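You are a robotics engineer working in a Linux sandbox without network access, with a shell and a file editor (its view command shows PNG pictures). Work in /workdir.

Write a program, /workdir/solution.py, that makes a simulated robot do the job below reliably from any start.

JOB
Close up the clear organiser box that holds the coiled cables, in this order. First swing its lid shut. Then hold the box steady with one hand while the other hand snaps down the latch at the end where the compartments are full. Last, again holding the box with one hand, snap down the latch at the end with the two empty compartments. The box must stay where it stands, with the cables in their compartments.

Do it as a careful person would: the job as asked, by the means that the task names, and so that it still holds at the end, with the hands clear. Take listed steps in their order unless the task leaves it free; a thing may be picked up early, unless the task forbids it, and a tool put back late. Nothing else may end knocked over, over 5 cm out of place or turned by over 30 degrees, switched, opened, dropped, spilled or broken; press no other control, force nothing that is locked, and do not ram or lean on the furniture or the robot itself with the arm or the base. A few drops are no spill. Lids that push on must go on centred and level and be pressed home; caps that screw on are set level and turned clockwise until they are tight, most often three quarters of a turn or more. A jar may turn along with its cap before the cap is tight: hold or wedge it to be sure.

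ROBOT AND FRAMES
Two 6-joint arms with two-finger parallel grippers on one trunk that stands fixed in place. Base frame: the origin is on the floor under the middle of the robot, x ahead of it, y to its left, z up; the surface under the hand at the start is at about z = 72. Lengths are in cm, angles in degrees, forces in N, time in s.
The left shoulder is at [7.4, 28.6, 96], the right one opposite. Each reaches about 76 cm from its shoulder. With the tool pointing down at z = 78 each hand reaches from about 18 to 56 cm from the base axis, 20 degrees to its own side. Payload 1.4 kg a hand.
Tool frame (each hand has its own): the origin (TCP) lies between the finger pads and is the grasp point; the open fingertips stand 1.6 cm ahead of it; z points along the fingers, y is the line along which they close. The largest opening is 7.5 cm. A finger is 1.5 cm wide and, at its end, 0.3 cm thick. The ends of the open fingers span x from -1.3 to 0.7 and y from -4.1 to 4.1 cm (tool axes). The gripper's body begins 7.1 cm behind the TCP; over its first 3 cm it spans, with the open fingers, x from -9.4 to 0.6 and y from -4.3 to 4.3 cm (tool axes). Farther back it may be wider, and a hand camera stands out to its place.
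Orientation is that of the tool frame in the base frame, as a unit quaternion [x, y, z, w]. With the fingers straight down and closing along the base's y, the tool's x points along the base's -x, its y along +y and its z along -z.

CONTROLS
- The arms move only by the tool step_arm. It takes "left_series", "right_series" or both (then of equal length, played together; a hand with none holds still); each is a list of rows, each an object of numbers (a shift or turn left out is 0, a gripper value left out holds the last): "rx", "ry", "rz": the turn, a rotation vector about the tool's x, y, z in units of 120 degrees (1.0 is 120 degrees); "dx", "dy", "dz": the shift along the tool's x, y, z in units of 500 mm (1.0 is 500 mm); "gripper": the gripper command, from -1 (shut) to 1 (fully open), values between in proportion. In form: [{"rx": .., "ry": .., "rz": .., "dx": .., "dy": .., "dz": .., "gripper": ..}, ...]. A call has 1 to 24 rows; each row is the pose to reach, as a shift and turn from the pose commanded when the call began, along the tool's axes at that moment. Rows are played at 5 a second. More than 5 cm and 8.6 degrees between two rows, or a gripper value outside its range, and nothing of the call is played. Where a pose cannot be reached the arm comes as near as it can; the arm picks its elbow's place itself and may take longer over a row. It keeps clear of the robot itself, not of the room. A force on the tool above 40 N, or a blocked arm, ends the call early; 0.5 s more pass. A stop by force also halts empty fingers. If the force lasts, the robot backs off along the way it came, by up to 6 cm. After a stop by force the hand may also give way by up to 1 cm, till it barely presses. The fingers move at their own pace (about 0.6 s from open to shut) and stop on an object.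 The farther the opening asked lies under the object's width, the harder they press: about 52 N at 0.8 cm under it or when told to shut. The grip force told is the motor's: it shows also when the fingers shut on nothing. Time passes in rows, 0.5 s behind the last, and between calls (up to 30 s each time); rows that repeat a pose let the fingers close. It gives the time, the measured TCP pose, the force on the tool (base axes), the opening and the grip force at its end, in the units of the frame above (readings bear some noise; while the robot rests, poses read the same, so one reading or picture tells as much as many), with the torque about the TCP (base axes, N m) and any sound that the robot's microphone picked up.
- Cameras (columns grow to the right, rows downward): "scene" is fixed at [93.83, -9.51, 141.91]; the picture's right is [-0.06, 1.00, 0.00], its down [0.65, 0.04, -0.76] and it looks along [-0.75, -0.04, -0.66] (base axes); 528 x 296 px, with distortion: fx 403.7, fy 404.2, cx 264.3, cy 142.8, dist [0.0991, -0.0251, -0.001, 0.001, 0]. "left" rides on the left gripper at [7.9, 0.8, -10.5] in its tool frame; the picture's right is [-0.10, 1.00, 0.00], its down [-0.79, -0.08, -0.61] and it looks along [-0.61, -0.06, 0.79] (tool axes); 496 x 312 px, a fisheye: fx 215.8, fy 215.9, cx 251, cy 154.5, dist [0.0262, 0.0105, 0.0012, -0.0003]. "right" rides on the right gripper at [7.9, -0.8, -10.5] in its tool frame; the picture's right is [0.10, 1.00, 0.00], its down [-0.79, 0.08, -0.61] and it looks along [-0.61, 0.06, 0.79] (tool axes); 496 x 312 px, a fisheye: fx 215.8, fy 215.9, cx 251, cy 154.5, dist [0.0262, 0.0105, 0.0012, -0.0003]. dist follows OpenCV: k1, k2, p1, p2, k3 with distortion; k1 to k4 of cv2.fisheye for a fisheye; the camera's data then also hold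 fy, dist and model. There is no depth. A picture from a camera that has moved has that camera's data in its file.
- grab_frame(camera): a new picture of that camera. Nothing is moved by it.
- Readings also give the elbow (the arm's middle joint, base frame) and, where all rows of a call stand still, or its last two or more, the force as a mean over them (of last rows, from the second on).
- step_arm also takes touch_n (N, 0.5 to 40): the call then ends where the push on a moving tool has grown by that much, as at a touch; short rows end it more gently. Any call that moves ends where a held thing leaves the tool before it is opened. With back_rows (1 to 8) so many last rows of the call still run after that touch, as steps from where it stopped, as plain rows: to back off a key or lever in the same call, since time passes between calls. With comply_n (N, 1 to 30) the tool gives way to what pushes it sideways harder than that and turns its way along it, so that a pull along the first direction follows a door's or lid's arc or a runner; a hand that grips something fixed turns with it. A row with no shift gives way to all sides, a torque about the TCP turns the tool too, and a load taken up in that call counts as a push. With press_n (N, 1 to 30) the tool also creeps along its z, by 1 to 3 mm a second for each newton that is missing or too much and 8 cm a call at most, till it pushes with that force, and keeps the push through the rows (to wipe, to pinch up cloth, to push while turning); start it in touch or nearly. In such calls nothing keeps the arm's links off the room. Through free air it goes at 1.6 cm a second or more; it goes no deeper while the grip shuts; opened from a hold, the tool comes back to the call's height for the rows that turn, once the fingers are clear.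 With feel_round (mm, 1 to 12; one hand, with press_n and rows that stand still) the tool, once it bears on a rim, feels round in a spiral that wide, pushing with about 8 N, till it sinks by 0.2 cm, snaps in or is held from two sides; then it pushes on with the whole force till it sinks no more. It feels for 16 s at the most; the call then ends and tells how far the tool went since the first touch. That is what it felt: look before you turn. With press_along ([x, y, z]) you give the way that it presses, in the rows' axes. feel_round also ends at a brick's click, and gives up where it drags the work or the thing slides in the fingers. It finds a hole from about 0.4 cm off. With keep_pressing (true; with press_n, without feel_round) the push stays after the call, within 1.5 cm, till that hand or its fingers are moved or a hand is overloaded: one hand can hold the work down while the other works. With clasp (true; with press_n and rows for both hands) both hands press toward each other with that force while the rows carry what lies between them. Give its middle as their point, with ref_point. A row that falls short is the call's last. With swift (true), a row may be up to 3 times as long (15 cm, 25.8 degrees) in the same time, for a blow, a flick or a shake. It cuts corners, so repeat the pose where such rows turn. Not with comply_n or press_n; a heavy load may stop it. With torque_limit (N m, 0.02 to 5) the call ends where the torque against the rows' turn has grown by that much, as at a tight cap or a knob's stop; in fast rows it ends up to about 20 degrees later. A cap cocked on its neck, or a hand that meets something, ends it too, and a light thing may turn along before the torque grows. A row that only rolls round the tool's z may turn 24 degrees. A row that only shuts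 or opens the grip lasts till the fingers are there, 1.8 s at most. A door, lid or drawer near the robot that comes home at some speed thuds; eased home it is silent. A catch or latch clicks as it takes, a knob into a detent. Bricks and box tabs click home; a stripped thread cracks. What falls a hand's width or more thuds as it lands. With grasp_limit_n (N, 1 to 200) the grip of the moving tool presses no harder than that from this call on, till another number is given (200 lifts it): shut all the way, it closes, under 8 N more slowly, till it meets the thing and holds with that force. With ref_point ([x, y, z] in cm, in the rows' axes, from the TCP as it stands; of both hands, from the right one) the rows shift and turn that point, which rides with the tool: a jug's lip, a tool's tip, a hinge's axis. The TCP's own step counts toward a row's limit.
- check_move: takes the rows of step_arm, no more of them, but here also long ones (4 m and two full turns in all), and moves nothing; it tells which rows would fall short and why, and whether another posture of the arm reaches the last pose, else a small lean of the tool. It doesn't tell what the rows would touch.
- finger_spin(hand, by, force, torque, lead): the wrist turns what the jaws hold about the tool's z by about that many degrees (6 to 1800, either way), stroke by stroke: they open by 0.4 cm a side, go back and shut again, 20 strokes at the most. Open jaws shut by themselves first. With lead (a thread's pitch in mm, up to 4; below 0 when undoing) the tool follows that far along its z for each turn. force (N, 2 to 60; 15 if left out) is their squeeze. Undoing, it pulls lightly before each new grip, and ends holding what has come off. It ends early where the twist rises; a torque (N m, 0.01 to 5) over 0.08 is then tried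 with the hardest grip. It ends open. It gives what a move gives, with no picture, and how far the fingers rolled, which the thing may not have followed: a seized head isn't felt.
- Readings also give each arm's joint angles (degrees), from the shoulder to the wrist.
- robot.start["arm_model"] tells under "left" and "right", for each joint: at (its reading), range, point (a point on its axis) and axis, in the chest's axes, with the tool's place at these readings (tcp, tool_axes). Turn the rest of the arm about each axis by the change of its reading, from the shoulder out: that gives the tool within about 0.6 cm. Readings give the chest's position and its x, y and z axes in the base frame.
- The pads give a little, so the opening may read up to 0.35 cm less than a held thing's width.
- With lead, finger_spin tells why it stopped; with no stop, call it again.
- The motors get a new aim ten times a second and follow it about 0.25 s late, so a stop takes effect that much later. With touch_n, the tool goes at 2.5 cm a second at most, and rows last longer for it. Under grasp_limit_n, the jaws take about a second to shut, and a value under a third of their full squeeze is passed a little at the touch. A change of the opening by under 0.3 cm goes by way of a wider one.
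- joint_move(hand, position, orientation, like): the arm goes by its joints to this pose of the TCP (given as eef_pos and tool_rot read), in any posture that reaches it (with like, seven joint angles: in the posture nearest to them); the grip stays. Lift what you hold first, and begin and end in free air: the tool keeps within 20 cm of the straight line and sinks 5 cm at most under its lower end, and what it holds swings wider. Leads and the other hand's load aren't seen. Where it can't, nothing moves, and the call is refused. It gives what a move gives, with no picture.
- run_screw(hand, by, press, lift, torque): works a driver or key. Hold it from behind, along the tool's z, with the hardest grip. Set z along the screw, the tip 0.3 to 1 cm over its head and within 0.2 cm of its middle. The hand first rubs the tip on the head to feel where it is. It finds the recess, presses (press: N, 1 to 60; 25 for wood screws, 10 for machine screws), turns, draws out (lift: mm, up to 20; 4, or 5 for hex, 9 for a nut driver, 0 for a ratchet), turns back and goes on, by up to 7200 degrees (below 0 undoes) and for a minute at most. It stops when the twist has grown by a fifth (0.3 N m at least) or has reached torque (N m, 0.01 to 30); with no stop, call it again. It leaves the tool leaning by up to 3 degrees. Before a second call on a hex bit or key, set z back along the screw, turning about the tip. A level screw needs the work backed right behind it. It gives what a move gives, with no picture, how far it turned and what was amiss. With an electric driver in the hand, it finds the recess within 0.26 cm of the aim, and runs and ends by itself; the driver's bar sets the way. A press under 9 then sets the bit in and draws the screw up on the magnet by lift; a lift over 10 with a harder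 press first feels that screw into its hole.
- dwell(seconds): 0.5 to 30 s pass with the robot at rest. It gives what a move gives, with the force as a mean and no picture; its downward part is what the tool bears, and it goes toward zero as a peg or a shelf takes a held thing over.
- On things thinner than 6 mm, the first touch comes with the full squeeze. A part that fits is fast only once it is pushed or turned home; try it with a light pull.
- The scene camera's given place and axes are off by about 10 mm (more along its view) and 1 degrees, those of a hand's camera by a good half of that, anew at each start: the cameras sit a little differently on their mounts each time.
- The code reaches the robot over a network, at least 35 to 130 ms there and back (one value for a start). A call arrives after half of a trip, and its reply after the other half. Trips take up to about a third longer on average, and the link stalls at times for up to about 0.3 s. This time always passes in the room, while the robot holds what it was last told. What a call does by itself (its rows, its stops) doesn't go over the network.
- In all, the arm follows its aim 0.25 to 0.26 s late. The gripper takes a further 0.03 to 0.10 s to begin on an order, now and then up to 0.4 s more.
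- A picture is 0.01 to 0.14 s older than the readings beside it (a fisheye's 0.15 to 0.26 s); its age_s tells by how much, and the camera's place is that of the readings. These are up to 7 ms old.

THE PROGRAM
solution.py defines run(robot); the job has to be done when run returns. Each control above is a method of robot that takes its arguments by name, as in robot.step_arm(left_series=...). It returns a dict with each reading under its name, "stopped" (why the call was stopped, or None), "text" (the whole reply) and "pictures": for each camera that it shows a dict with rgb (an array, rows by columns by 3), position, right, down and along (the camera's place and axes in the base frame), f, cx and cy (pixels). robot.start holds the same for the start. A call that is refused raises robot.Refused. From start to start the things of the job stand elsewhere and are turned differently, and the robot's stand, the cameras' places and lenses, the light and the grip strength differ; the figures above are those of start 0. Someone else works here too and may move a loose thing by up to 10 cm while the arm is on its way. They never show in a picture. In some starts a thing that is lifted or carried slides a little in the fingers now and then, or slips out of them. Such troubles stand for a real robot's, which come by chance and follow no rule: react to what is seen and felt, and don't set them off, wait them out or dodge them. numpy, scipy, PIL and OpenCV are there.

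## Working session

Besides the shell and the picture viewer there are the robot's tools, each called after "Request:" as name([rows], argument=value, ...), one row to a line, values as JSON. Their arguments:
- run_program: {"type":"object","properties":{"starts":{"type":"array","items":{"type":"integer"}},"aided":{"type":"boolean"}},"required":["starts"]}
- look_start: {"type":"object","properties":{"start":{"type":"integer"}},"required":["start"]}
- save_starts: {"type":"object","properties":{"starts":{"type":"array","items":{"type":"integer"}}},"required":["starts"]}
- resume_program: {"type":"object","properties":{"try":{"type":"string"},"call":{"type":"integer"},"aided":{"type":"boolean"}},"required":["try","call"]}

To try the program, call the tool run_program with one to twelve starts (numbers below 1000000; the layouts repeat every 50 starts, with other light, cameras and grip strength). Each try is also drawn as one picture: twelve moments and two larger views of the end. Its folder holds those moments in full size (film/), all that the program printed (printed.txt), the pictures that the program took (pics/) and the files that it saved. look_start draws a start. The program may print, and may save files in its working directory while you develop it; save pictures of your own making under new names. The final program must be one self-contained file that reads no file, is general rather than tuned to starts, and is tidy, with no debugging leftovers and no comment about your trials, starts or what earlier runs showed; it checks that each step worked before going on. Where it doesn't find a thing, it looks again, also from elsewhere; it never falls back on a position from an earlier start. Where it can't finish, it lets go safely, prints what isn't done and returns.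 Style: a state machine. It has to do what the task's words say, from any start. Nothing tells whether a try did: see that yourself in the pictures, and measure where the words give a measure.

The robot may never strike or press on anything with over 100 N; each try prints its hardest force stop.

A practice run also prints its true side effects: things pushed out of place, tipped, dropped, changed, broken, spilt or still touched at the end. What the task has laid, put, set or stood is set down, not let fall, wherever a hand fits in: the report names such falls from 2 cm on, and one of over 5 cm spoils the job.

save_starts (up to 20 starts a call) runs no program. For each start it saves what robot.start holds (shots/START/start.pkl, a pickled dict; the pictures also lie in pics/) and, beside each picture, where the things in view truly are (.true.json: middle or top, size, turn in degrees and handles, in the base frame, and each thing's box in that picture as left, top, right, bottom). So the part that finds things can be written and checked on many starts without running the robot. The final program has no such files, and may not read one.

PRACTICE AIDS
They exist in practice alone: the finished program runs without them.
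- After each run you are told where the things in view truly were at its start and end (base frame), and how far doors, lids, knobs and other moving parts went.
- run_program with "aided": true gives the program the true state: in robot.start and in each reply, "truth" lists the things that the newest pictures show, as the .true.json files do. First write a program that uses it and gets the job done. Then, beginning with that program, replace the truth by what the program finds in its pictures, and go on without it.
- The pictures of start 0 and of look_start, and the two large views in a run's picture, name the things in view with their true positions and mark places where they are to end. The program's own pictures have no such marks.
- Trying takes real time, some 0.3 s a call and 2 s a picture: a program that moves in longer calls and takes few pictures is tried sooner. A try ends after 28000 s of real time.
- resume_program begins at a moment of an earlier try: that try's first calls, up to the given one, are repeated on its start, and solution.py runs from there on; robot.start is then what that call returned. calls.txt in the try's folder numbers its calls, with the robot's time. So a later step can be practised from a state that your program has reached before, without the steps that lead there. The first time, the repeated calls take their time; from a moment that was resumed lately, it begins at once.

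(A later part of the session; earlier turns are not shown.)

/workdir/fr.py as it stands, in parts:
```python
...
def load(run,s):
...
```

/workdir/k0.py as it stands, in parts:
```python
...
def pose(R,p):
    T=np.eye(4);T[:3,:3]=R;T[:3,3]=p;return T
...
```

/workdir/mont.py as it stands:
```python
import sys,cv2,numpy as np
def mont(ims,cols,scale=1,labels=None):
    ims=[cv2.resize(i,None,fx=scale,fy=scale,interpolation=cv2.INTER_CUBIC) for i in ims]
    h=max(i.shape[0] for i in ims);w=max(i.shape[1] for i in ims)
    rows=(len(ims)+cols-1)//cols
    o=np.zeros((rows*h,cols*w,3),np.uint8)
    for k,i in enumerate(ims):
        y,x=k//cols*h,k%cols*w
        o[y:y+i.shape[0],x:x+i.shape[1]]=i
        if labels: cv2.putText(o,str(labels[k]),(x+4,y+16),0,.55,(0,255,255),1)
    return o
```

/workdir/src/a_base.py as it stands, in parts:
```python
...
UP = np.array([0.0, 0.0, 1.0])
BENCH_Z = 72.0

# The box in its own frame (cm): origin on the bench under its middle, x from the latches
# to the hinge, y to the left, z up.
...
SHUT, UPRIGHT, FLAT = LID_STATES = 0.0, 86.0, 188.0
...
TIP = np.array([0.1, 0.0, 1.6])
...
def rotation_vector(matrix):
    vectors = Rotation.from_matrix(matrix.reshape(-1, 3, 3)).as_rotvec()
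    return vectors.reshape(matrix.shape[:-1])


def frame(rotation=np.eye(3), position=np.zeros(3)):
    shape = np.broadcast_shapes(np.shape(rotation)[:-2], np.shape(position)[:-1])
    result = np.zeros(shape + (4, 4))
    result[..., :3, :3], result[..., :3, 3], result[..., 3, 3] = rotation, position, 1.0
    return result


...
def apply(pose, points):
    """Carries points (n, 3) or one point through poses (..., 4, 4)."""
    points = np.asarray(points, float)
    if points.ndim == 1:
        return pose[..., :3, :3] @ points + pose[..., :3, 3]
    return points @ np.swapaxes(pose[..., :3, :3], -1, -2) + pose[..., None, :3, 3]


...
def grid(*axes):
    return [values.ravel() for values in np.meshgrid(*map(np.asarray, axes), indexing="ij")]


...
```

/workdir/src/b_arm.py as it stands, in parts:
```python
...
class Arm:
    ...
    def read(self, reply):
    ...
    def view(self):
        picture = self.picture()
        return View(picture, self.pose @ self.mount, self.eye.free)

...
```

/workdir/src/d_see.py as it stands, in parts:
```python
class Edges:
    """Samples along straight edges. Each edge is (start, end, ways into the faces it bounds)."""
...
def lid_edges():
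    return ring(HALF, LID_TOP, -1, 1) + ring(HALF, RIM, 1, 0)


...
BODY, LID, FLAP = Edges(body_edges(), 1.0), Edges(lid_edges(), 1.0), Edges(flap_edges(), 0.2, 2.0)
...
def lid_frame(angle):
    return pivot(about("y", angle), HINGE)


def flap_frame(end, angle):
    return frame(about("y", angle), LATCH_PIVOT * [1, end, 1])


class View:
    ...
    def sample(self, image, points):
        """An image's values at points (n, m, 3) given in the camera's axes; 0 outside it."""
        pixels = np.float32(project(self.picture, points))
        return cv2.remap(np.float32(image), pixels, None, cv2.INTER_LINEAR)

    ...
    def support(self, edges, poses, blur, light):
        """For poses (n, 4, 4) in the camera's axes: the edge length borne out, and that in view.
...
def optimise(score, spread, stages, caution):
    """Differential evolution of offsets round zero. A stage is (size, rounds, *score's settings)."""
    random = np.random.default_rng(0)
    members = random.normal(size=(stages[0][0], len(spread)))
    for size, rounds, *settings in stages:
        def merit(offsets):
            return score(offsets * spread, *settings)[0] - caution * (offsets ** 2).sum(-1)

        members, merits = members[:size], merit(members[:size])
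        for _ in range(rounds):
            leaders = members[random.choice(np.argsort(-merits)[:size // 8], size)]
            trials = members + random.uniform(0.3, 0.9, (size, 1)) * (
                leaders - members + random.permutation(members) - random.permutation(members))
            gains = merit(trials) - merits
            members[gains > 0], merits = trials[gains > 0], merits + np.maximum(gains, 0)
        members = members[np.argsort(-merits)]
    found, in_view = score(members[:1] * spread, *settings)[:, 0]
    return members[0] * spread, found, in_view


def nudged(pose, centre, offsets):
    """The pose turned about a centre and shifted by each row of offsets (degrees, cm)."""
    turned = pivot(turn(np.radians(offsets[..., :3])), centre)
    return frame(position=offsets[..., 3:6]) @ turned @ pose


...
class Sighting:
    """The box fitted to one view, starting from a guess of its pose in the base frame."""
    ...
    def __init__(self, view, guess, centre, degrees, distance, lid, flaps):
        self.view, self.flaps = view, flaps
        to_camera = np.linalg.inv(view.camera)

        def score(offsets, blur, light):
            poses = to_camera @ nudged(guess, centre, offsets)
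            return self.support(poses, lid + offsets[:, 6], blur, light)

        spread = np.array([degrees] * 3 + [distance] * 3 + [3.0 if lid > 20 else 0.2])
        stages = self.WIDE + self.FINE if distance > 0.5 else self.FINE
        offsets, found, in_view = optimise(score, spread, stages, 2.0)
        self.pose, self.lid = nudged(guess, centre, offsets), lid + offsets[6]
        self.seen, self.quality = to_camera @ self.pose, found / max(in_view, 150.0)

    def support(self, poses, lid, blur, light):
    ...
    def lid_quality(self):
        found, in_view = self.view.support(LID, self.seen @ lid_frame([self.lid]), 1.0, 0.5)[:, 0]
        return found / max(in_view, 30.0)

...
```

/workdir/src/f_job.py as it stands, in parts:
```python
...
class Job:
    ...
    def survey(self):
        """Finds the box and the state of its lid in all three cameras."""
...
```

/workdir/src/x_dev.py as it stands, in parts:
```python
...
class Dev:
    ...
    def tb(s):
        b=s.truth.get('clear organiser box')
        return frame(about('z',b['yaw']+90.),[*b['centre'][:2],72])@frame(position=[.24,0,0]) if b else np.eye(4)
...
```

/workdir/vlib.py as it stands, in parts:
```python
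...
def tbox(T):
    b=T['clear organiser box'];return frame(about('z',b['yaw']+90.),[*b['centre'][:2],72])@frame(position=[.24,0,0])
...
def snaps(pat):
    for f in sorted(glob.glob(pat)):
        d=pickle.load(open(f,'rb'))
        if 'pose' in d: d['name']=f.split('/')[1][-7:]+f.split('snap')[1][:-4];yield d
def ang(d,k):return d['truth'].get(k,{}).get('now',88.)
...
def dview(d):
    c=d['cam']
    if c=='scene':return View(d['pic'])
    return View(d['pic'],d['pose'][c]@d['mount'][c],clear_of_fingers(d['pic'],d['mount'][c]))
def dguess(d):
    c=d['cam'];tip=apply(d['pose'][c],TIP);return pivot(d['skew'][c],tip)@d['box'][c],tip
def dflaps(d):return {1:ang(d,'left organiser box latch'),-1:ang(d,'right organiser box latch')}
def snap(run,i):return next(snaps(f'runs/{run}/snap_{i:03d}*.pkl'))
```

View /workdir/v/a.png

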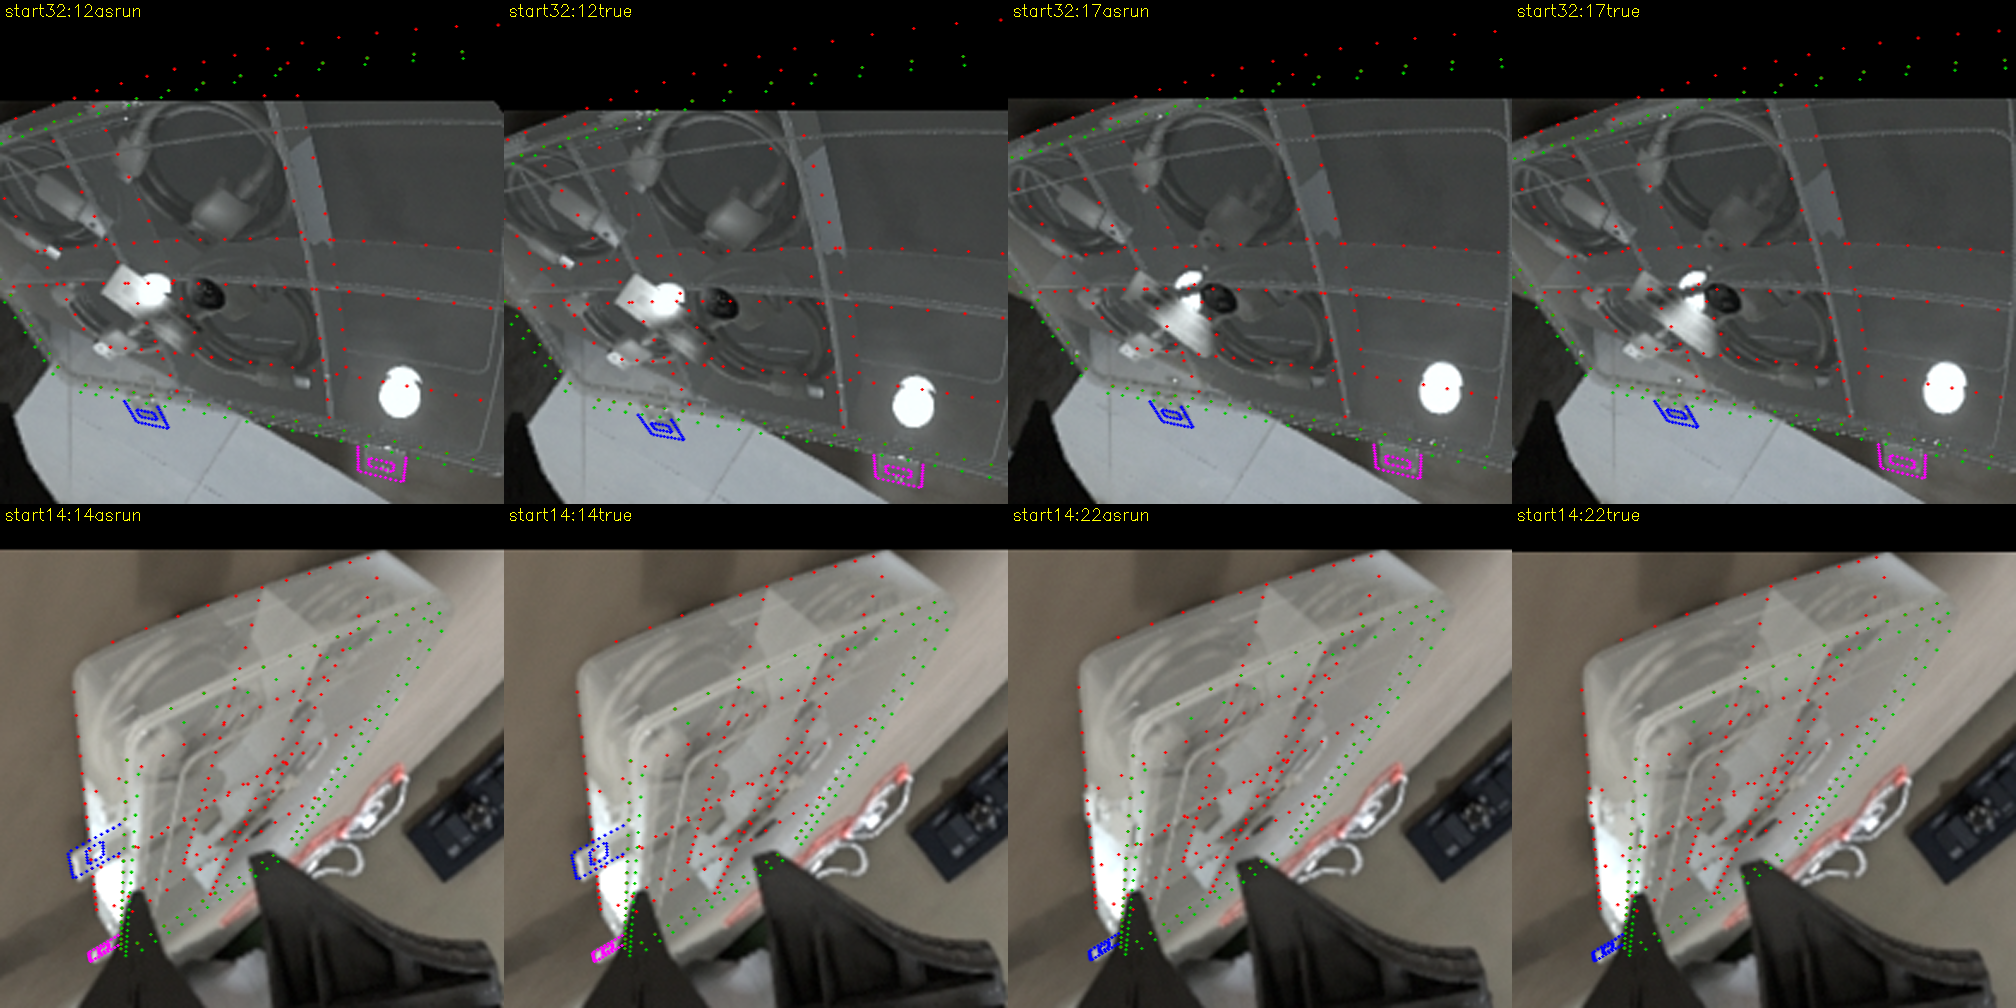

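```bash
cd /workdir; cat bench.py; export OMP_NUM_THREADS=1 OPENBLAS_NUM_THREADS=1; cat > t20.py <<'E'
from vlib import *
import multiprocessing as mp
FAR=Edges([(np.array(a),np.array(b),*w) for a,b,*w in lid_edges() if not(a[0]>6 and b[0]>6)],1.0)
def ev(S,E,ang):
    f,n=S.view.support(E,S.seen@lid_frame(np.array(ang,float)),1.,.5);i=f.argmax();return f[i],n[i]
def one(d):
    v=dview(d);tb=tbox(d['truth']);lid=ang(d,'organiser box lid');o=f"{d['name'][:22]:22} lid{lid:4.0f}"
    for L in(UPRIGHT,SHUT):
        S=Sighting(v,tb,tb[:3,3],2.,1.5,L,{});f,n=ev(S,FAR,[S.lid] if L else np.arange(80,93,1.));o+=f' | q{S.quality:.2f} l{S.lid_quality():.2f} far {f:3.0f}/{n:3.0f} {f/max(n,20):.2f}'
    return o
D=[d for r in('015_start0','015_start7','018*','019*') for d in snaps(f'runs/{r}/snap_0[01]*survey.pkl') if int(d['name'].split('_')[-3])<(11 if '19' not in d['name'] else 7)]
with mp.Pool(2) as p:
    for r in p.imap(one,D):print(r)
E
python t20.py
```

```text
from vlib import *
import multiprocessing as mp,os
def items():
    I=[]
    for run in sorted(glob.glob('runs/01[12]_*')):
        M=mounts(run)
        for d in snaps(run+'/snap_*.pkl'):
            if d['tag'] in('approach','hover','after','hook'):
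                d['mount']={c:M[c][0] for c in M};I.append(d)
    for run in sorted(glob.glob('runs/015_*')):
        I+=[d for d in snaps(run+'/snap_*.pkl') if d['tag'] in('approach_latch','check_latch','shut_lid')]
    return I
def ref(d):
    v=dview(d);tb=tbox(d['truth']);tip=apply(d['pose'][d['cam']],TIP);lid=min(LID_STATES,key=lambda l:abs(l-ang(d,'organiser box lid')));fl=dflaps(d)
    r=np.random.default_rng(1);best=None
    for k in range(6):
        g=nudged(tb,tip,r.normal(size=6)*[2,2,2,.7,.7,.7]*(k>0))
        S=Sighting(v,g,tip,*((3.,2.) if k%2 else (2.5,.5)),lid,fl);S=Sighting(v,S.pose,tip,1.,.3,S.lid if lid else 0.,fl)
        f=S.support(S.seen[None],np.array([S.lid]),1.,.5)[0,0]
        if best is None or f>best[0]:best=f,S.pose,S.quality
    d['ref']=best;d['lidstate']=lid;return d
if __name__=='__main__':
    with mp.Pool(2) as p:I=p.map(ref,items())
    pickle.dump(I,open('bench.pkl','wb'))
    for d in I:
        tb=tbox(d['truth']);tip=apply(d['pose'][d['cam']],TIP)
        print(d['name'][:30].ljust(30),'%.0f q%.2f'%(d['ref'][0],d['ref'][2]),apply(np.linalg.inv(tb),tip)-apply(np.linalg.inv(d['ref'][1]),tip),np.degrees(rotation_vector(d['ref'][1][:3,:3]@tb[:3,:3].T)).round(1))
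_start0_004_left_surve lid  86 | q0.38 l0.24 far  29/ 99 0.29 | q0.37 l0.19 far  28/101 0.28
_start0_005_right_surv lid  86 | q0.55 l0.41 far  37/ 71 0.51 | q0.41 l0.08 far  22/ 66 0.33
_start0_006_scene_surv lid  86 | q0.65 l0.63 far  43/ 67 0.64 | q0.47 l0.19 far  36/ 67 0.54
_start0_008_left_surve lid  -0 | q0.29 l-0.08 far   4/ 88 0.05 | q0.39 l0.26 far   4/103 0.04
_start0_009_right_surv lid  -0 | q0.35 l-0.17 far   1/ 72 0.01 | q0.43 l0.33 far   1/ 74 0.01
_start0_010_scene_surv lid  -0 | q0.49 l0.26 far   1/ 67 0.01 | q0.48 l0.29 far  -1/ 67 -0.01
_start7_004_left_surve lid  86 | q0.42 l0.27 far  44/105 0.42 | q0.38 l0.19 far  33/105 0.31
_start7_005_right_surv lid  86 | q0.49 l0.34 far  46/105 0.44 | q0.40 l0.18 far  42/105 0.40
_start7_006_scene_surv lid  86 | q0.54 l0.50 far  66/105 0.63 | q0.38 l0.13 far  60/105 0.58
_start7_008_left_surve lid  -0 | q0.27 l-0.05 far   0/105 0.00 | q0.40 l0.28 far  -0/103 -0.00
_start7_009_right_surv lid  -0 | q0.28 l-0.16 far  -2/105 -0.02 | q0.42 l0.28 far  -2/105 -0.02
_start7_010_scene_surv lid  -0 | q0.30 l-0.14 far   1/105 0.01 | q0.42 l0.30 far   1/105 0.01
_start0_004_left_surve lid  86 | q0.39 l0.25 far  29/ 94 0.31 | q0.37 l0.18 far  28/ 97 0.28
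_start0_005_right_surv lid  86 | q0.54 l0.41 far  37/ 72 0.51 | q0.40 l0.11 far  20/ 66 0.30
_start0_006_scene_surv lid  86 | q0.65 l0.63 far  45/ 67 0.67 | q0.47 l0.18 far  36/ 67 0.54
_start0_008_left_surve lid  -0 | q0.30 l-0.04 far   8/ 86 0.09 | q0.39 l0.26 far   6/100 0.06
_start0_009_right_surv lid  -0 | q0.34 l-0.18 far   0/ 72 0.00 | q0.43 l0.31 far   0/ 72 0.00
_start0_010_scene_surv lid  -0 | q0.50 l0.27 far   1/ 67 0.02 | q0.48 l0.29 far  -2/ 67 -0.03
_start7_004_left_surve lid  86 | q0.42 l0.27 far  44/105 0.42 | q0.38 l0.20 far  30/105 0.28
_start7_005_right_surv lid  86 | q0.49 l0.34 far  46/105 0.44 | q0.40 l0.17 far  42/105 0.40
_start7_006_scene_surv lid  86 | q0.54 l0.49 far  66/105 0.63 | q0.38 l0.13 far  60/105 0.57
_start7_008_left_surve lid  -0 | q0.27 l-0.04 far   0/105 0.00 | q0.41 l0.29 far   1/105 0.01
_start7_009_right_surv lid  -0 | q0.29 l-0.16 far  -1/105 -0.01 | q0.42 l0.28 far  -2/105 -0.02
_start7_010_scene_surv lid  -0 | q0.29 l-0.14 far   1/105 0.01 | q0.42 l0.30 far   1/105 0.01
start14_004_left_surve lid  86 | q0.50 l0.21 far   6/ 12 0.29 | q0.41 l0.21 far   4/ 11 0.22
start14_005_right_surv lid  86 | q0.53 l0.55 far  13/ 24 0.55 | q0.43 l0.21 far  12/ 24 0.51
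start14_006_scene_surv lid  86 | q0.58 l0.54 far  66/105 0.62 | q0.39 l0.03 far  57/105 0.55
start14_008_left_surve lid  -0 | q0.43 l-0.30 far  -1/  8 -0.05 | q0.41 l0.28 far  -1/ 10 -0.04
start14_009_right_surv lid  -0 | q0.42 l-0.18 far   4/ 24 0.16 | q0.44 l0.30 far   4/ 25 0.17
start14_010_scene_surv lid  -0 | q0.33 l-0.13 far   2/105 0.02 | q0.45 l0.27 far   2/105 0.02
start19_004_left_surve lid  86 | q0.44 l0.10 far   3/  9 0.14 | q0.43 l0.09 far   3/ 11 0.13
start19_005_right_surv lid  86 | q0.31 l0.25 far  16/ 57 0.28 | q0.34 l0.20 far  15/ 54 0.27
start19_006_scene_surv lid  86 | q0.53 l0.60 far  76/105 0.72 | q0.39 l0.19 far  60/105 0.57
start32_004_left_surve lid  86 | q0.56 l0.36 far  33/ 54 0.62 | q0.45 l0.18 far  28/ 53 0.53
start32_005_right_surv lid  86 | q0.41 l0.32 far  42/105 0.40 | q0.33 l0.19 far  34/105 0.32
start32_006_scene_surv lid  86 | q0.57 l0.47 far  65/105 0.62 | q0.43 l0.10 far  63/105 0.60
start32_008_left_surve lid  -0 | q0.43 l-0.26 far  -0/ 53 -0.00 | q0.49 l0.27 far   1/ 55 0.01
start32_009_right_surv lid  -0 | q0.19 l-0.15 far  -1/105 -0.01 | q0.37 l0.35 far  -2/104 -0.02
start32_010_scene_surv lid  -0 | q0.34 l-0.15 far   0/105 0.00 | q0.47 l0.26 far   0/105 0.00
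_start7_004_left_surve lid  86 | q0.43 l0.27 far  44/105 0.42 | q0.38 l0.20 far  34/105 0.32
_start7_005_right_surv lid  86 | q0.49 l0.34 far  47/105 0.45 | q0.44 l0.22 far  42/105 0.40
_start7_006_scene_surv lid  86 | q0.54 l0.50 far  66/105 0.63 | q0.38 l0.13 far  60/105 0.57
_start7_008_left_surve lid  -0 | q0.27 l-0.07 far  -0/105 -0.00 | q0.41 l0.28 far   1/105 0.01
_start7_009_right_surv lid  -0 | q0.28 l-0.16 far  -2/105 -0.02 | q0.42 l0.28 far  -2/105 -0.02
_start7_010_scene_surv lid  -0 | q0.29 l-0.14 far   1/105 0.01 | q0.42 l0.30 far   1/105 0.01
```

```bash
cd /workdir; export OMP_NUM_THREADS=1 OPENBLAS_NUM_THREADS=1; cat > t21.py <<'E'
from vlib import *
ims=[];lab=[]
for a in sys.argv[1:]:
    run,i=a.split(':');d=snap(run,int(i));g,tip=dguess(d);v=dview(d)
    S=Sighting(v,g,tip,3.,2.,0.,dflaps(d));S=Sighting(v,S.pose,tip,1.,.3,0.,dflaps(d))
    x,y=np.arange(7.5,-9,-.04),np.arange(11.5,-11.5,-.04)
    P=apply(S.seen,np.transpose(grid(x,y,[3.25]))).reshape(len(x),len(y),3)
    im=v.sample(d['pic']['rgb'][:,:,::-1],P);im=(255*np.clip(im/np.percentile(im,97),0,1)).astype(np.uint8)
    for u in range(-8,8):cv2.line(im,(0,int((7.5-u)/.04)),(6+6*(u%5==0),int((7.5-u)/.04)),(0,0,255))
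    for w in range(-11,12):cv2.line(im,(int((11.5-w)/.04),im.shape[0]-1),(int((11.5-w)/.04),im.shape[0]-7-6*(w%5==0)),(0,0,255))
    ims.append(im);lab.append(a+' q%.2f'%S.quality)
cv2.imwrite('v/a.png',mont(ims,3,1,lab))
E
python t21.py 018_start0:12 018_start0:16 018_start7:20 018_start7:25 019_start14:12 018_start0:20
```

```text
(no output)
```

View /workdir/v/a.png

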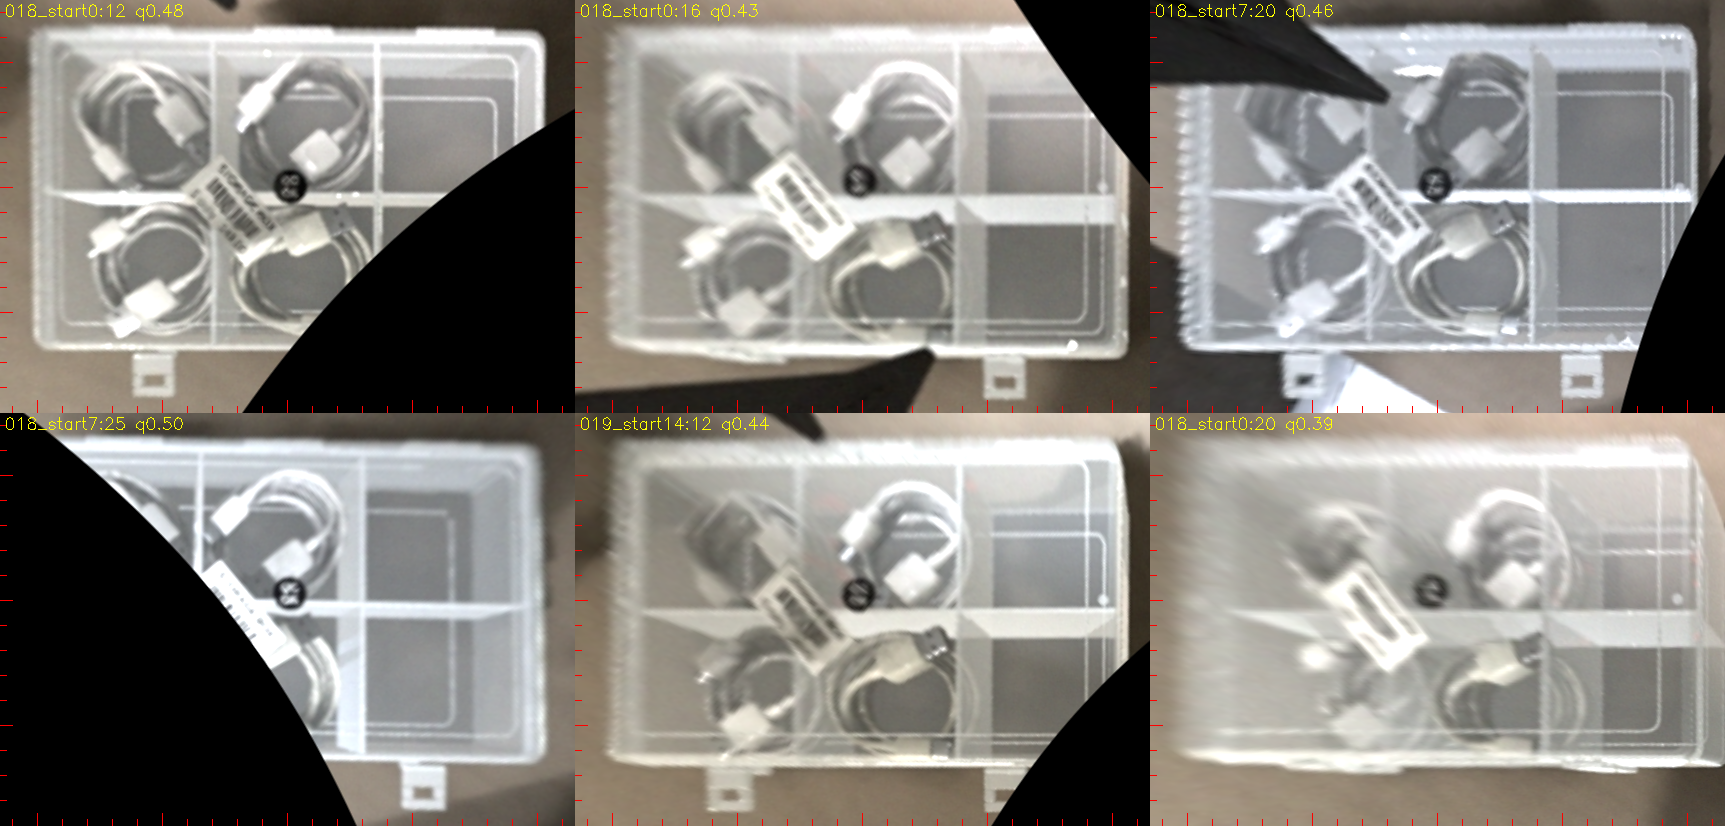

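```bash
cd /workdir; export OMP_NUM_THREADS=1 OPENBLAS_NUM_THREADS=1; cat > bench_add.py <<'E'
from bench import *
if __name__=='__main__':
    I=pickle.load(open('bench.pkl','rb'));have={d.get('key') for d in I};N=[]
    for pat in sys.argv[1:]:
        for run in sorted(glob.glob('runs/'+pat)):
            D=[d for d in snaps(run+'/snap_*.pkl') if d['tag'] in('approach_latch','check_latch','shut_lid')][:12 if 'start32' not in run else 5]
            for d in D:
                d['key']=run+d['name']
                if d['key'] not in have:N.append(d)
    with mp.Pool(2) as p:N=p.map(ref,N)
    pickle.dump(I+N,open('bench.pkl','wb'));print(len(I),len(N))
    for d in N:
        tb=tbox(d['truth']);tip=apply(d['pose'][d['cam']],TIP)
        print(d['name'][:30].ljust(30),'%.0f q%.2f'%(d['ref'][0],d['ref'][2]),apply(np.linalg.inv(tb),tip)-apply(np.linalg.inv(d['ref'][1]),tip),np.degrees(rotation_vector(d['ref'][1][:3,:3]@tb[:3,:3].T)).round(1))
E
time python bench_add.py '018*' '019*'
```

```text
65 47
_start0_007_right_shut_lid     158 q0.45 [-0.2  -0.42  1.68] [ 3.3 -1.9 -3.4]
_start0_011_left_approach_latc 119 q0.39 [ 0.3  -0.38 -0.11] [-0.8 -0.2  1.4]
_start0_012_right_approach_lat 128 q0.47 [-0.02  0.81 -0.09] [ 1.6  0.3 -3.2]
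_start0_015_left_check_latch   161 q0.40 [ 0.18 -0.32  0.19] [-0.6  1.   1.7]
_start0_016_right_approach_lat 143 q0.43 [-0.32  0.26 -0.13] [ 4.1 -0.7 -2.9]
_start0_017_left_approach_latc 149 q0.45 [-0.06 -0.27  0.3 ] [ 0.6 -0.5  1.4]
_start0_020_right_check_latch  144 q0.39 [-0.23  0.31  0.35] [ 3.9 -0.3 -2.3]
_start7_007_right_shut_lid     140 q0.36 [ 0.11 -0.7   0.73] [ 0.9 -0.8 -1. ]
_start7_011_left_approach_latc 142 q0.46 [ 0.97  1.   -2.84] [ 5.8  5.4 -3.3]
_start7_015_left_approach_latc 140 q0.46 [ 0.99  1.01 -2.91] [ 6.   5.2 -3.6]
_start7_019_left_approach_latc 138 q0.47 [ 0.76  0.71 -2.87] [ 5.1  5.6 -3.4]
_start7_020_right_approach_lat 145 q0.46 [ 0.24  0.15 -0.05] [ 0.6  0.5 -0.6]
_start7_023_left_check_latch   136 q0.39 [ 1.27  0.43 -3.08] [ 4.9  5.6 -2.3]
_start7_024_right_approach_lat 143 q0.42 [ 0.23  0.11 -0.17] [ 0.6 -0.6 -0.6]
_start7_025_left_approach_latc 117 q0.50 [ 0.07  1.46 -0.64] [ 4.2  4.7 -3.2]
_start7_028_right_check_latch  121 q0.35 [-0.04  0.1   0.02] [ 0.  -0.9 -1. ]
start14_007_left_shut_lid      183 q0.47 [-0.17 -0.29  0.89] [-0.1 -1.9 -1.3]
start14_011_left_approach_latc 113 q0.32 [-0.07 -0.74  0.31] [-0.  -2.2 -1.5]
start14_012_right_approach_lat 143 q0.44 [0.48 0.73 0.25] [ 1.2 -1.7 -0.8]
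start14_015_left_check_latch   164 q0.40 [-0.27 -0.67  0.49] [ 0.2 -1.7 -1.2]
start14_019_left_approach_latc 110 q0.31 [-0.17 -0.65  0.43] [ 0.1 -1.9 -1.6]
start14_020_right_approach_lat 129 q0.41 [0.4  0.47 0.24] [ 1.4 -1.6 -1. ]
start14_023_left_check_latch   143 q0.35 [-0.93 -0.75  0.48] [ 1.5 -2.9  1.3]
start14_024_right_approach_lat 117 q0.34 [0.27 0.41 0.14] [ 1.  -0.5  0.6]
start14_025_left_approach_latc 143 q0.41 [-0.08 -0.68  0.03] [-0.8 -1.9 -1.6]
start14_028_right_check_latch  138 q0.40 [0.18 0.58 0.83] [ 1.3 -0.4 -0.7]
start14_032_right_approach_lat 123 q0.36 [0.33 0.24 0.17] [ 0.9 -0.7 -0.2]
start14_033_left_approach_latc 127 q0.39 [-0.01 -0.62  0.1 ] [-1.  -1.1 -2.1]
start19_007_left_approach_latc 159 q0.57 [ 0.73 -0.68  1.55] [-0.5 -0.6 -2.9]
start19_008_right_approach_lat 124 q0.54 [0.77 1.   3.8 ] [ 2.9 -5.7 -2.6]
start32_007_left_shut_lid      155 q0.55 [-1.01 -0.2   0.36] [-1.  -3.5  1. ]
start32_011_left_approach_latc 146 q0.43 [ 0.21 -0.21 -0.31] [ 0.1 -0.3  0.4]
start32_012_right_approach_lat 75 q0.25 [ 0.33 -0.44 -0.57] [-0.6  6.1 -4.3]
start32_016_left_approach_latc 156 q0.44 [ 0.24 -0.46 -0.35] [-0.  -0.4  0.3]
start32_017_right_approach_lat 87 q0.27 [ 0.44 -0.53 -0.63] [-0.6  6.2 -4.3]
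_start7_007_right_shut_lid     138 q0.36 [-0.35 -0.66  1.19] [ 0.5 -2.  -0.6]
_start7_011_left_approach_latc 131 q0.45 [ 0.44  0.3  -2.59] [ 3.7  4.9 -3.7]
_start7_012_right_approach_lat 140 q0.47 [ 0.16  0.05 -0.1 ] [ 0.9 -0.2 -0.8]
_start7_015_left_check_latch   131 q0.41 [ 1.27  0.2  -3.23] [ 4.5  4.3 -2.7]
_start7_019_left_approach_latc 132 q0.45 [ 0.82  0.62 -2.89] [ 5.6  4.5 -3.5]
_start7_020_right_approach_lat 102 q0.35 [-0.03  0.02  0.06] [-0.2 -0.7 -0.6]
_start7_023_left_check_latch   128 q0.40 [ 1.31  0.05 -3.27] [ 4.6  4.1 -3. ]
_start7_024_right_approach_lat 137 q0.38 [ 0.34  0.28 -0.29] [ 0.6 -0.3 -1. ]
_start7_025_left_approach_latc 131 q0.49 [ 0.12  1.34 -0.36] [ 4.7  5.  -3.7]
_start7_028_right_check_latch  129 q0.36 [-0.31  0.39 -0.21] [-1.3 -2.3 -1.7]
_start7_032_right_approach_lat 125 q0.36 [ 0.24  0.06 -0.07] [ 0.9  0.1 -0.5]
_start7_033_left_approach_latc 128 q0.47 [ 0.15  1.08 -0.29] [ 5.1  5.8 -4. ]
real	2m51.708s
user	5m22.976s
sys	0m6.435s
```

```bash
cd /workdir; export OMP_NUM_THREADS=1 OPENBLAS_NUM_THREADS=1; python - <<'E'
def sub(f,a,b):
    s=open(f).read();assert a in s,(f,a);open(f,'w').write(s.replace(a,b))
sub('src/d_see.py','    random = np.random.default_rng(0)\n','')
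s=open('src/d_see.py').read().replace('random.','RANDOM.');open('src/d_see.py','w').write(s)
sub('src/a_base.py','BENCH_Z = 72.0\n','BENCH_Z = 72.0\nRANDOM = np.random.default_rng(0)\n')
sub('src/d_see.py','self.seen, self.quality = to_camera @ self.pose, found / max(in_view, 150.0)','self.seen, self.found, self.quality = to_camera @ self.pose, found, found / max(in_view, 150.0)')
E
cat > bench2.py <<'E'
from vlib import *
import multiprocessing as mp
I=pickle.load(open('bench.pkl','rb'))
def best(L):return max(L,key=lambda s:s.found)
def one(k):
    global RANDOM
    RANDOM=np.random.default_rng(k)
    d=I[k];r=np.random.default_rng(k);v=dview(d);tip=apply(d['pose'][d['cam']],TIP);R=d['ref'][1];tb=tbox(d['truth'])
    g=nudged(tb,tb[:3,3],r.normal(size=6)*[0,0,2,1.5,1.5,0]);lid,fl=d['lidstate'],dflaps(d)
    t0=time.time();T=[Sighting(v,g,tip,*sp,lid,fl) for sp in((3.,2.),(4.,3.),(2.,1.5),(4.,2.))];t1=time.time()
    def slide(S,ds,sp):return best([S]+[Sighting(v,S.pose@frame(position=s),tip,*sp,S.lid if lid else 0.,fl) for s in ds])
    B=best(T);C=slide(B,[[0,1.8,0],[0,-1.8,0],[0,0,0]],(1.,.5));t2=time.time()
    D=best([C,Sighting(v,C.pose,tip,2.,1.,C.lid if lid else 0.,fl)]);E=slide(D,[[0,0,0]],(1.,.25))
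    out=T+[best(T[:2]),B,C,D,E]
    return [[np.linalg.norm(apply(np.linalg.inv(s.pose),tip)-apply(np.linalg.inv(R),tip)),s.found/d['ref'][0],s.quality] for s in out],(t1-t0,t2-t1)
if __name__=='__main__':
    with mp.Pool(2) as p:O=p.map(one,range(len(I)))
    E=np.array([o[0] for o in O]);print(np.mean([o[1] for o in O],0))
    for j in range(E.shape[1]):print(j,'median %.2f'%np.median(E[:,j,0]),[(t,int((E[:,j,0]>t).sum())) for t in(.3,.5,1.)],'score',E[:,j,1].mean().round(3),np.sort(E[:,j,1])[:5])
    for k in np.flatnonzero(E[:,5:,0].max(1)>.45):print(I[k]['name'],E[k,5:].ravel())
E
time python bench2.py
```

```text
[2.96 1.6 ]
0 median 0.06 [(0.3, 14), (0.5, 8), (1.0, 5)] score 0.991 [0.87 0.9  0.91 0.92 0.92]
1 median 0.04 [(0.3, 15), (0.5, 10), (1.0, 5)] score 0.995 [0.87 0.91 0.92 0.93 0.96]
2 median 0.11 [(0.3, 30), (0.5, 14), (1.0, 5)] score 0.973 [0.7  0.72 0.78 0.79 0.87]
3 median 0.05 [(0.3, 16), (0.5, 11), (1.0, 5)] score 0.994 [0.87 0.91 0.92 0.93 0.96]
4 median 0.04 [(0.3, 13), (0.5, 8), (1.0, 5)] score 0.995 [0.87 0.91 0.92 0.93 0.96]
5 median 0.04 [(0.3, 9), (0.5, 5), (1.0, 3)] score 0.997 [0.87 0.91 0.93 0.96 0.97]
6 median 0.04 [(0.3, 7), (0.5, 3), (1.0, 2)] score 0.999 [0.87 0.96 0.97 0.97 0.99]
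7 median 0.03 [(0.3, 9), (0.5, 3), (1.0, 2)] score 1.001 [0.87 0.97 0.99 1.   1.  ]
8 median 0.03 [(0.3, 9), (0.5, 3), (1.0, 2)] score 1.001 [0.87 0.97 0.99 1.   1.  ]
_start3_005_right_hook [0.47 0.97 0.4  0.14 0.99 0.4  0.08 1.   0.41 0.08 1.   0.41]
_start0_005_right_hook [1.22 1.02 0.43 1.26 1.03 0.43 1.26 1.03 0.43 1.28 1.03 0.43]
_start7_010_left_approach [0.81 0.96 0.42 0.35 0.97 0.43 0.22 1.   0.45 0.2  1.01 0.45]
_start0_019_left_approach_latch [0.36 1.   0.39 0.39 1.   0.39 0.45 1.   0.39 0.46 1.   0.39]
_start7_016_right_approach_latch [1.64 0.91 0.31 0.14 0.99 0.35 0.14 0.99 0.35 0.15 0.99 0.35]
_start7_033_left_approach_latch [0.29 1.03 0.48 0.3  1.03 0.48 0.42 1.04 0.48 0.47 1.05 0.48]
_start7_036_right_check_latch [0.88 0.97 0.42 0.88 0.97 0.42 0.88 0.97 0.42 0.88 0.97 0.42]
_start0_011_left_approach_latch [0.43 1.   0.39 0.43 1.   0.39 0.46 1.   0.39 0.46 1.   0.39]
_start7_023_left_check_latch [2.28 0.87 0.32 2.28 0.87 0.32 2.29 0.87 0.32 2.29 0.87 0.32]
start32_007_left_shut_lid [0.04 1.   0.56 0.14 1.01 0.56 0.45 1.01 0.57 0.46 1.02 0.57]
real	5m28.766s
user	10m32.068s
sys	0m10.748s
```

```bash
cd /workdir; export OMP_NUM_THREADS=1 OPENBLAS_NUM_THREADS=1; cat > t22.py <<'E'
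from vlib import *
I=pickle.load(open('bench.pkl','rb'))
FAR=Edges([(np.array(a),np.array(b),*w) for a,b,*w in lid_edges() if not(a[0]>6 and b[0]>6)],1.0)
R={}
for d in I:
    v=dview(d);seen=np.linalg.inv(v.camera)@d['ref'][1];fl=dflaps(d);tipb=apply(np.linalg.inv(d['ref'][1])@d['pose'][d['cam']],TIP)
    f,n=v.support(FAR,seen@lid_frame(np.arange(78,95,1.)),1.,.5);i=f.argmax();up=f[i]/max(n[i],40)
    e=1 if d['cam']=='left' else -1
    ff=[v.support(FLAP,seen@flap_frame(s,np.array([88.])),1.,.5)[:,0] for s in(e,-e)]
    kind='hook' if tipb[2]>14 else 'check' if d['tag']=='check_latch' and tipb[0]>-7 else 'snap' if tipb[0]<-5 else 'hold'
    R.setdefault((kind,d['lidstate'],'up'),[]).append(round(float(up),2))
    if kind=='snap':
        for s,(a,b) in zip((e,-e),ff):R.setdefault((kind,d['lidstate'],'own' if s==e else 'other',bool(fl[s]>80)),[]).append(round(float(a/max(b,8)),2))
    R.setdefault((kind,d['lidstate'],'q'),[]).append(round(float(d['ref'][2]),2))
for k in sorted(R,key=str):print(k,*sorted(R[k]))
E
python t22.py
```

```text
('check', 0.0, 'q') 0.35 0.35 0.36 0.39 0.39 0.4 0.4 0.4 0.4 0.41
('check', 0.0, 'up') 0.01 0.02 0.02 0.02 0.04 0.07 0.08 0.08 0.09 0.1
('hold', 0.0, 'q') 0.25 0.27 0.29 0.35 0.36 0.37 0.37 0.38 0.39 0.41 0.41 0.41 0.44 0.45 0.46 0.46 0.47 0.47 0.47 0.47 0.47 0.49 0.5 0.51
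('hold', 0.0, 'up') -0.0 0.01 0.01 0.01 0.01 0.02 0.02 0.02 0.03 0.03 0.03 0.04 0.04 0.04 0.04 0.04 0.05 0.06 0.06 0.06 0.06 0.07 0.07 0.07
('hold', 188.0, 'q') 0.54
('hold', 188.0, 'up') 0.02
('hook', 86.0, 'q') 0.33 0.36 0.36 0.36 0.36 0.38 0.41 0.42 0.45 0.45 0.47 0.5 0.55 0.57 0.6
('hook', 86.0, 'up') 0.29 0.3 0.32 0.36 0.37 0.38 0.4 0.41 0.43 0.43 0.43 0.52 0.53 0.61 0.66
('snap', 0.0, 'other', False) -0.06 0.0 0.0 0.0 0.0 0.0 0.0 0.0 0.0 0.0 0.01 0.01 0.03 0.03 0.04 0.06 0.07 0.08 0.08 0.13 0.14
('snap', 0.0, 'other', True) 0.0 0.0 0.0 0.0 0.0 0.0 0.0 0.0 0.0 0.0 0.01 0.02 0.03 0.18 0.31 0.31 0.37 0.38 0.38 0.38 0.39 0.5 0.51 0.51 0.54 0.55 0.55 0.56 0.57 0.58 0.6 0.61 0.62 0.65 0.66 0.66 0.67 0.68 0.69
('snap', 0.0, 'own', False) -0.09 -0.02 0.0 0.0 -0.0 0.02 0.03 0.05 0.05 0.08 0.09 0.09 0.1 0.1 0.1 0.1 0.1 0.11 0.11 0.11 0.12 0.12 0.14 0.19 0.21
('snap', 0.0, 'own', True) 0.28 0.3 0.32 0.44 0.45 0.51 0.55 0.55 0.57 0.59 0.59 0.62 0.65 0.66 0.66 0.68 0.69 0.7 0.7 0.71 0.72 0.73 0.73 0.74 0.74 0.74 0.74 0.74 0.75 0.75 0.75 0.75 0.76 0.78 0.78
('snap', 0.0, 'q') 0.31 0.32 0.34 0.34 0.34 0.35 0.35 0.36 0.36 0.36 0.36 0.37 0.37 0.37 0.37 0.37 0.38 0.38 0.38 0.38 0.38 0.38 0.39 0.39 0.39 0.39 0.4 0.4 0.41 0.41 0.41 0.41 0.42 0.42 0.42 0.42 0.43 0.43 0.43 0.43 0.43 0.43 0.44 0.44 0.44 0.44 0.44 0.45 0.45 0.45 0.45 0.45 0.46 0.46 0.46 0.46 0.46 0.47 0.47 0.48
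('snap', 0.0, 'up') -0.04 -0.04 -0.03 -0.0 0.0 0.0 0.0 0.0 0.0 0.01 0.01 0.01 0.01 0.01 0.01 0.01 0.01 0.01 0.02 0.02 0.02 0.02 0.02 0.02 0.03 0.03 0.03 0.03 0.03 0.03 0.04 0.04 0.04 0.05 0.05 0.05 0.05 0.06 0.06 0.06 0.06 0.06 0.07 0.07 0.07 0.07 0.1 0.11 0.11 0.11 0.12 0.12 0.12 0.12 0.13 0.13 0.14 0.14 0.15 0.18
('snap', 188.0, 'other', True) 0.0
('snap', 188.0, 'own', True) 0.0
('snap', 188.0, 'q') 0.62
('snap', 188.0, 'up') 0.05
('snap', 86.0, 'other', True) 0.0
('snap', 86.0, 'own', True) -0.01
('snap', 86.0, 'q') 0.57
('snap', 86.0, 'up') 0.74
```

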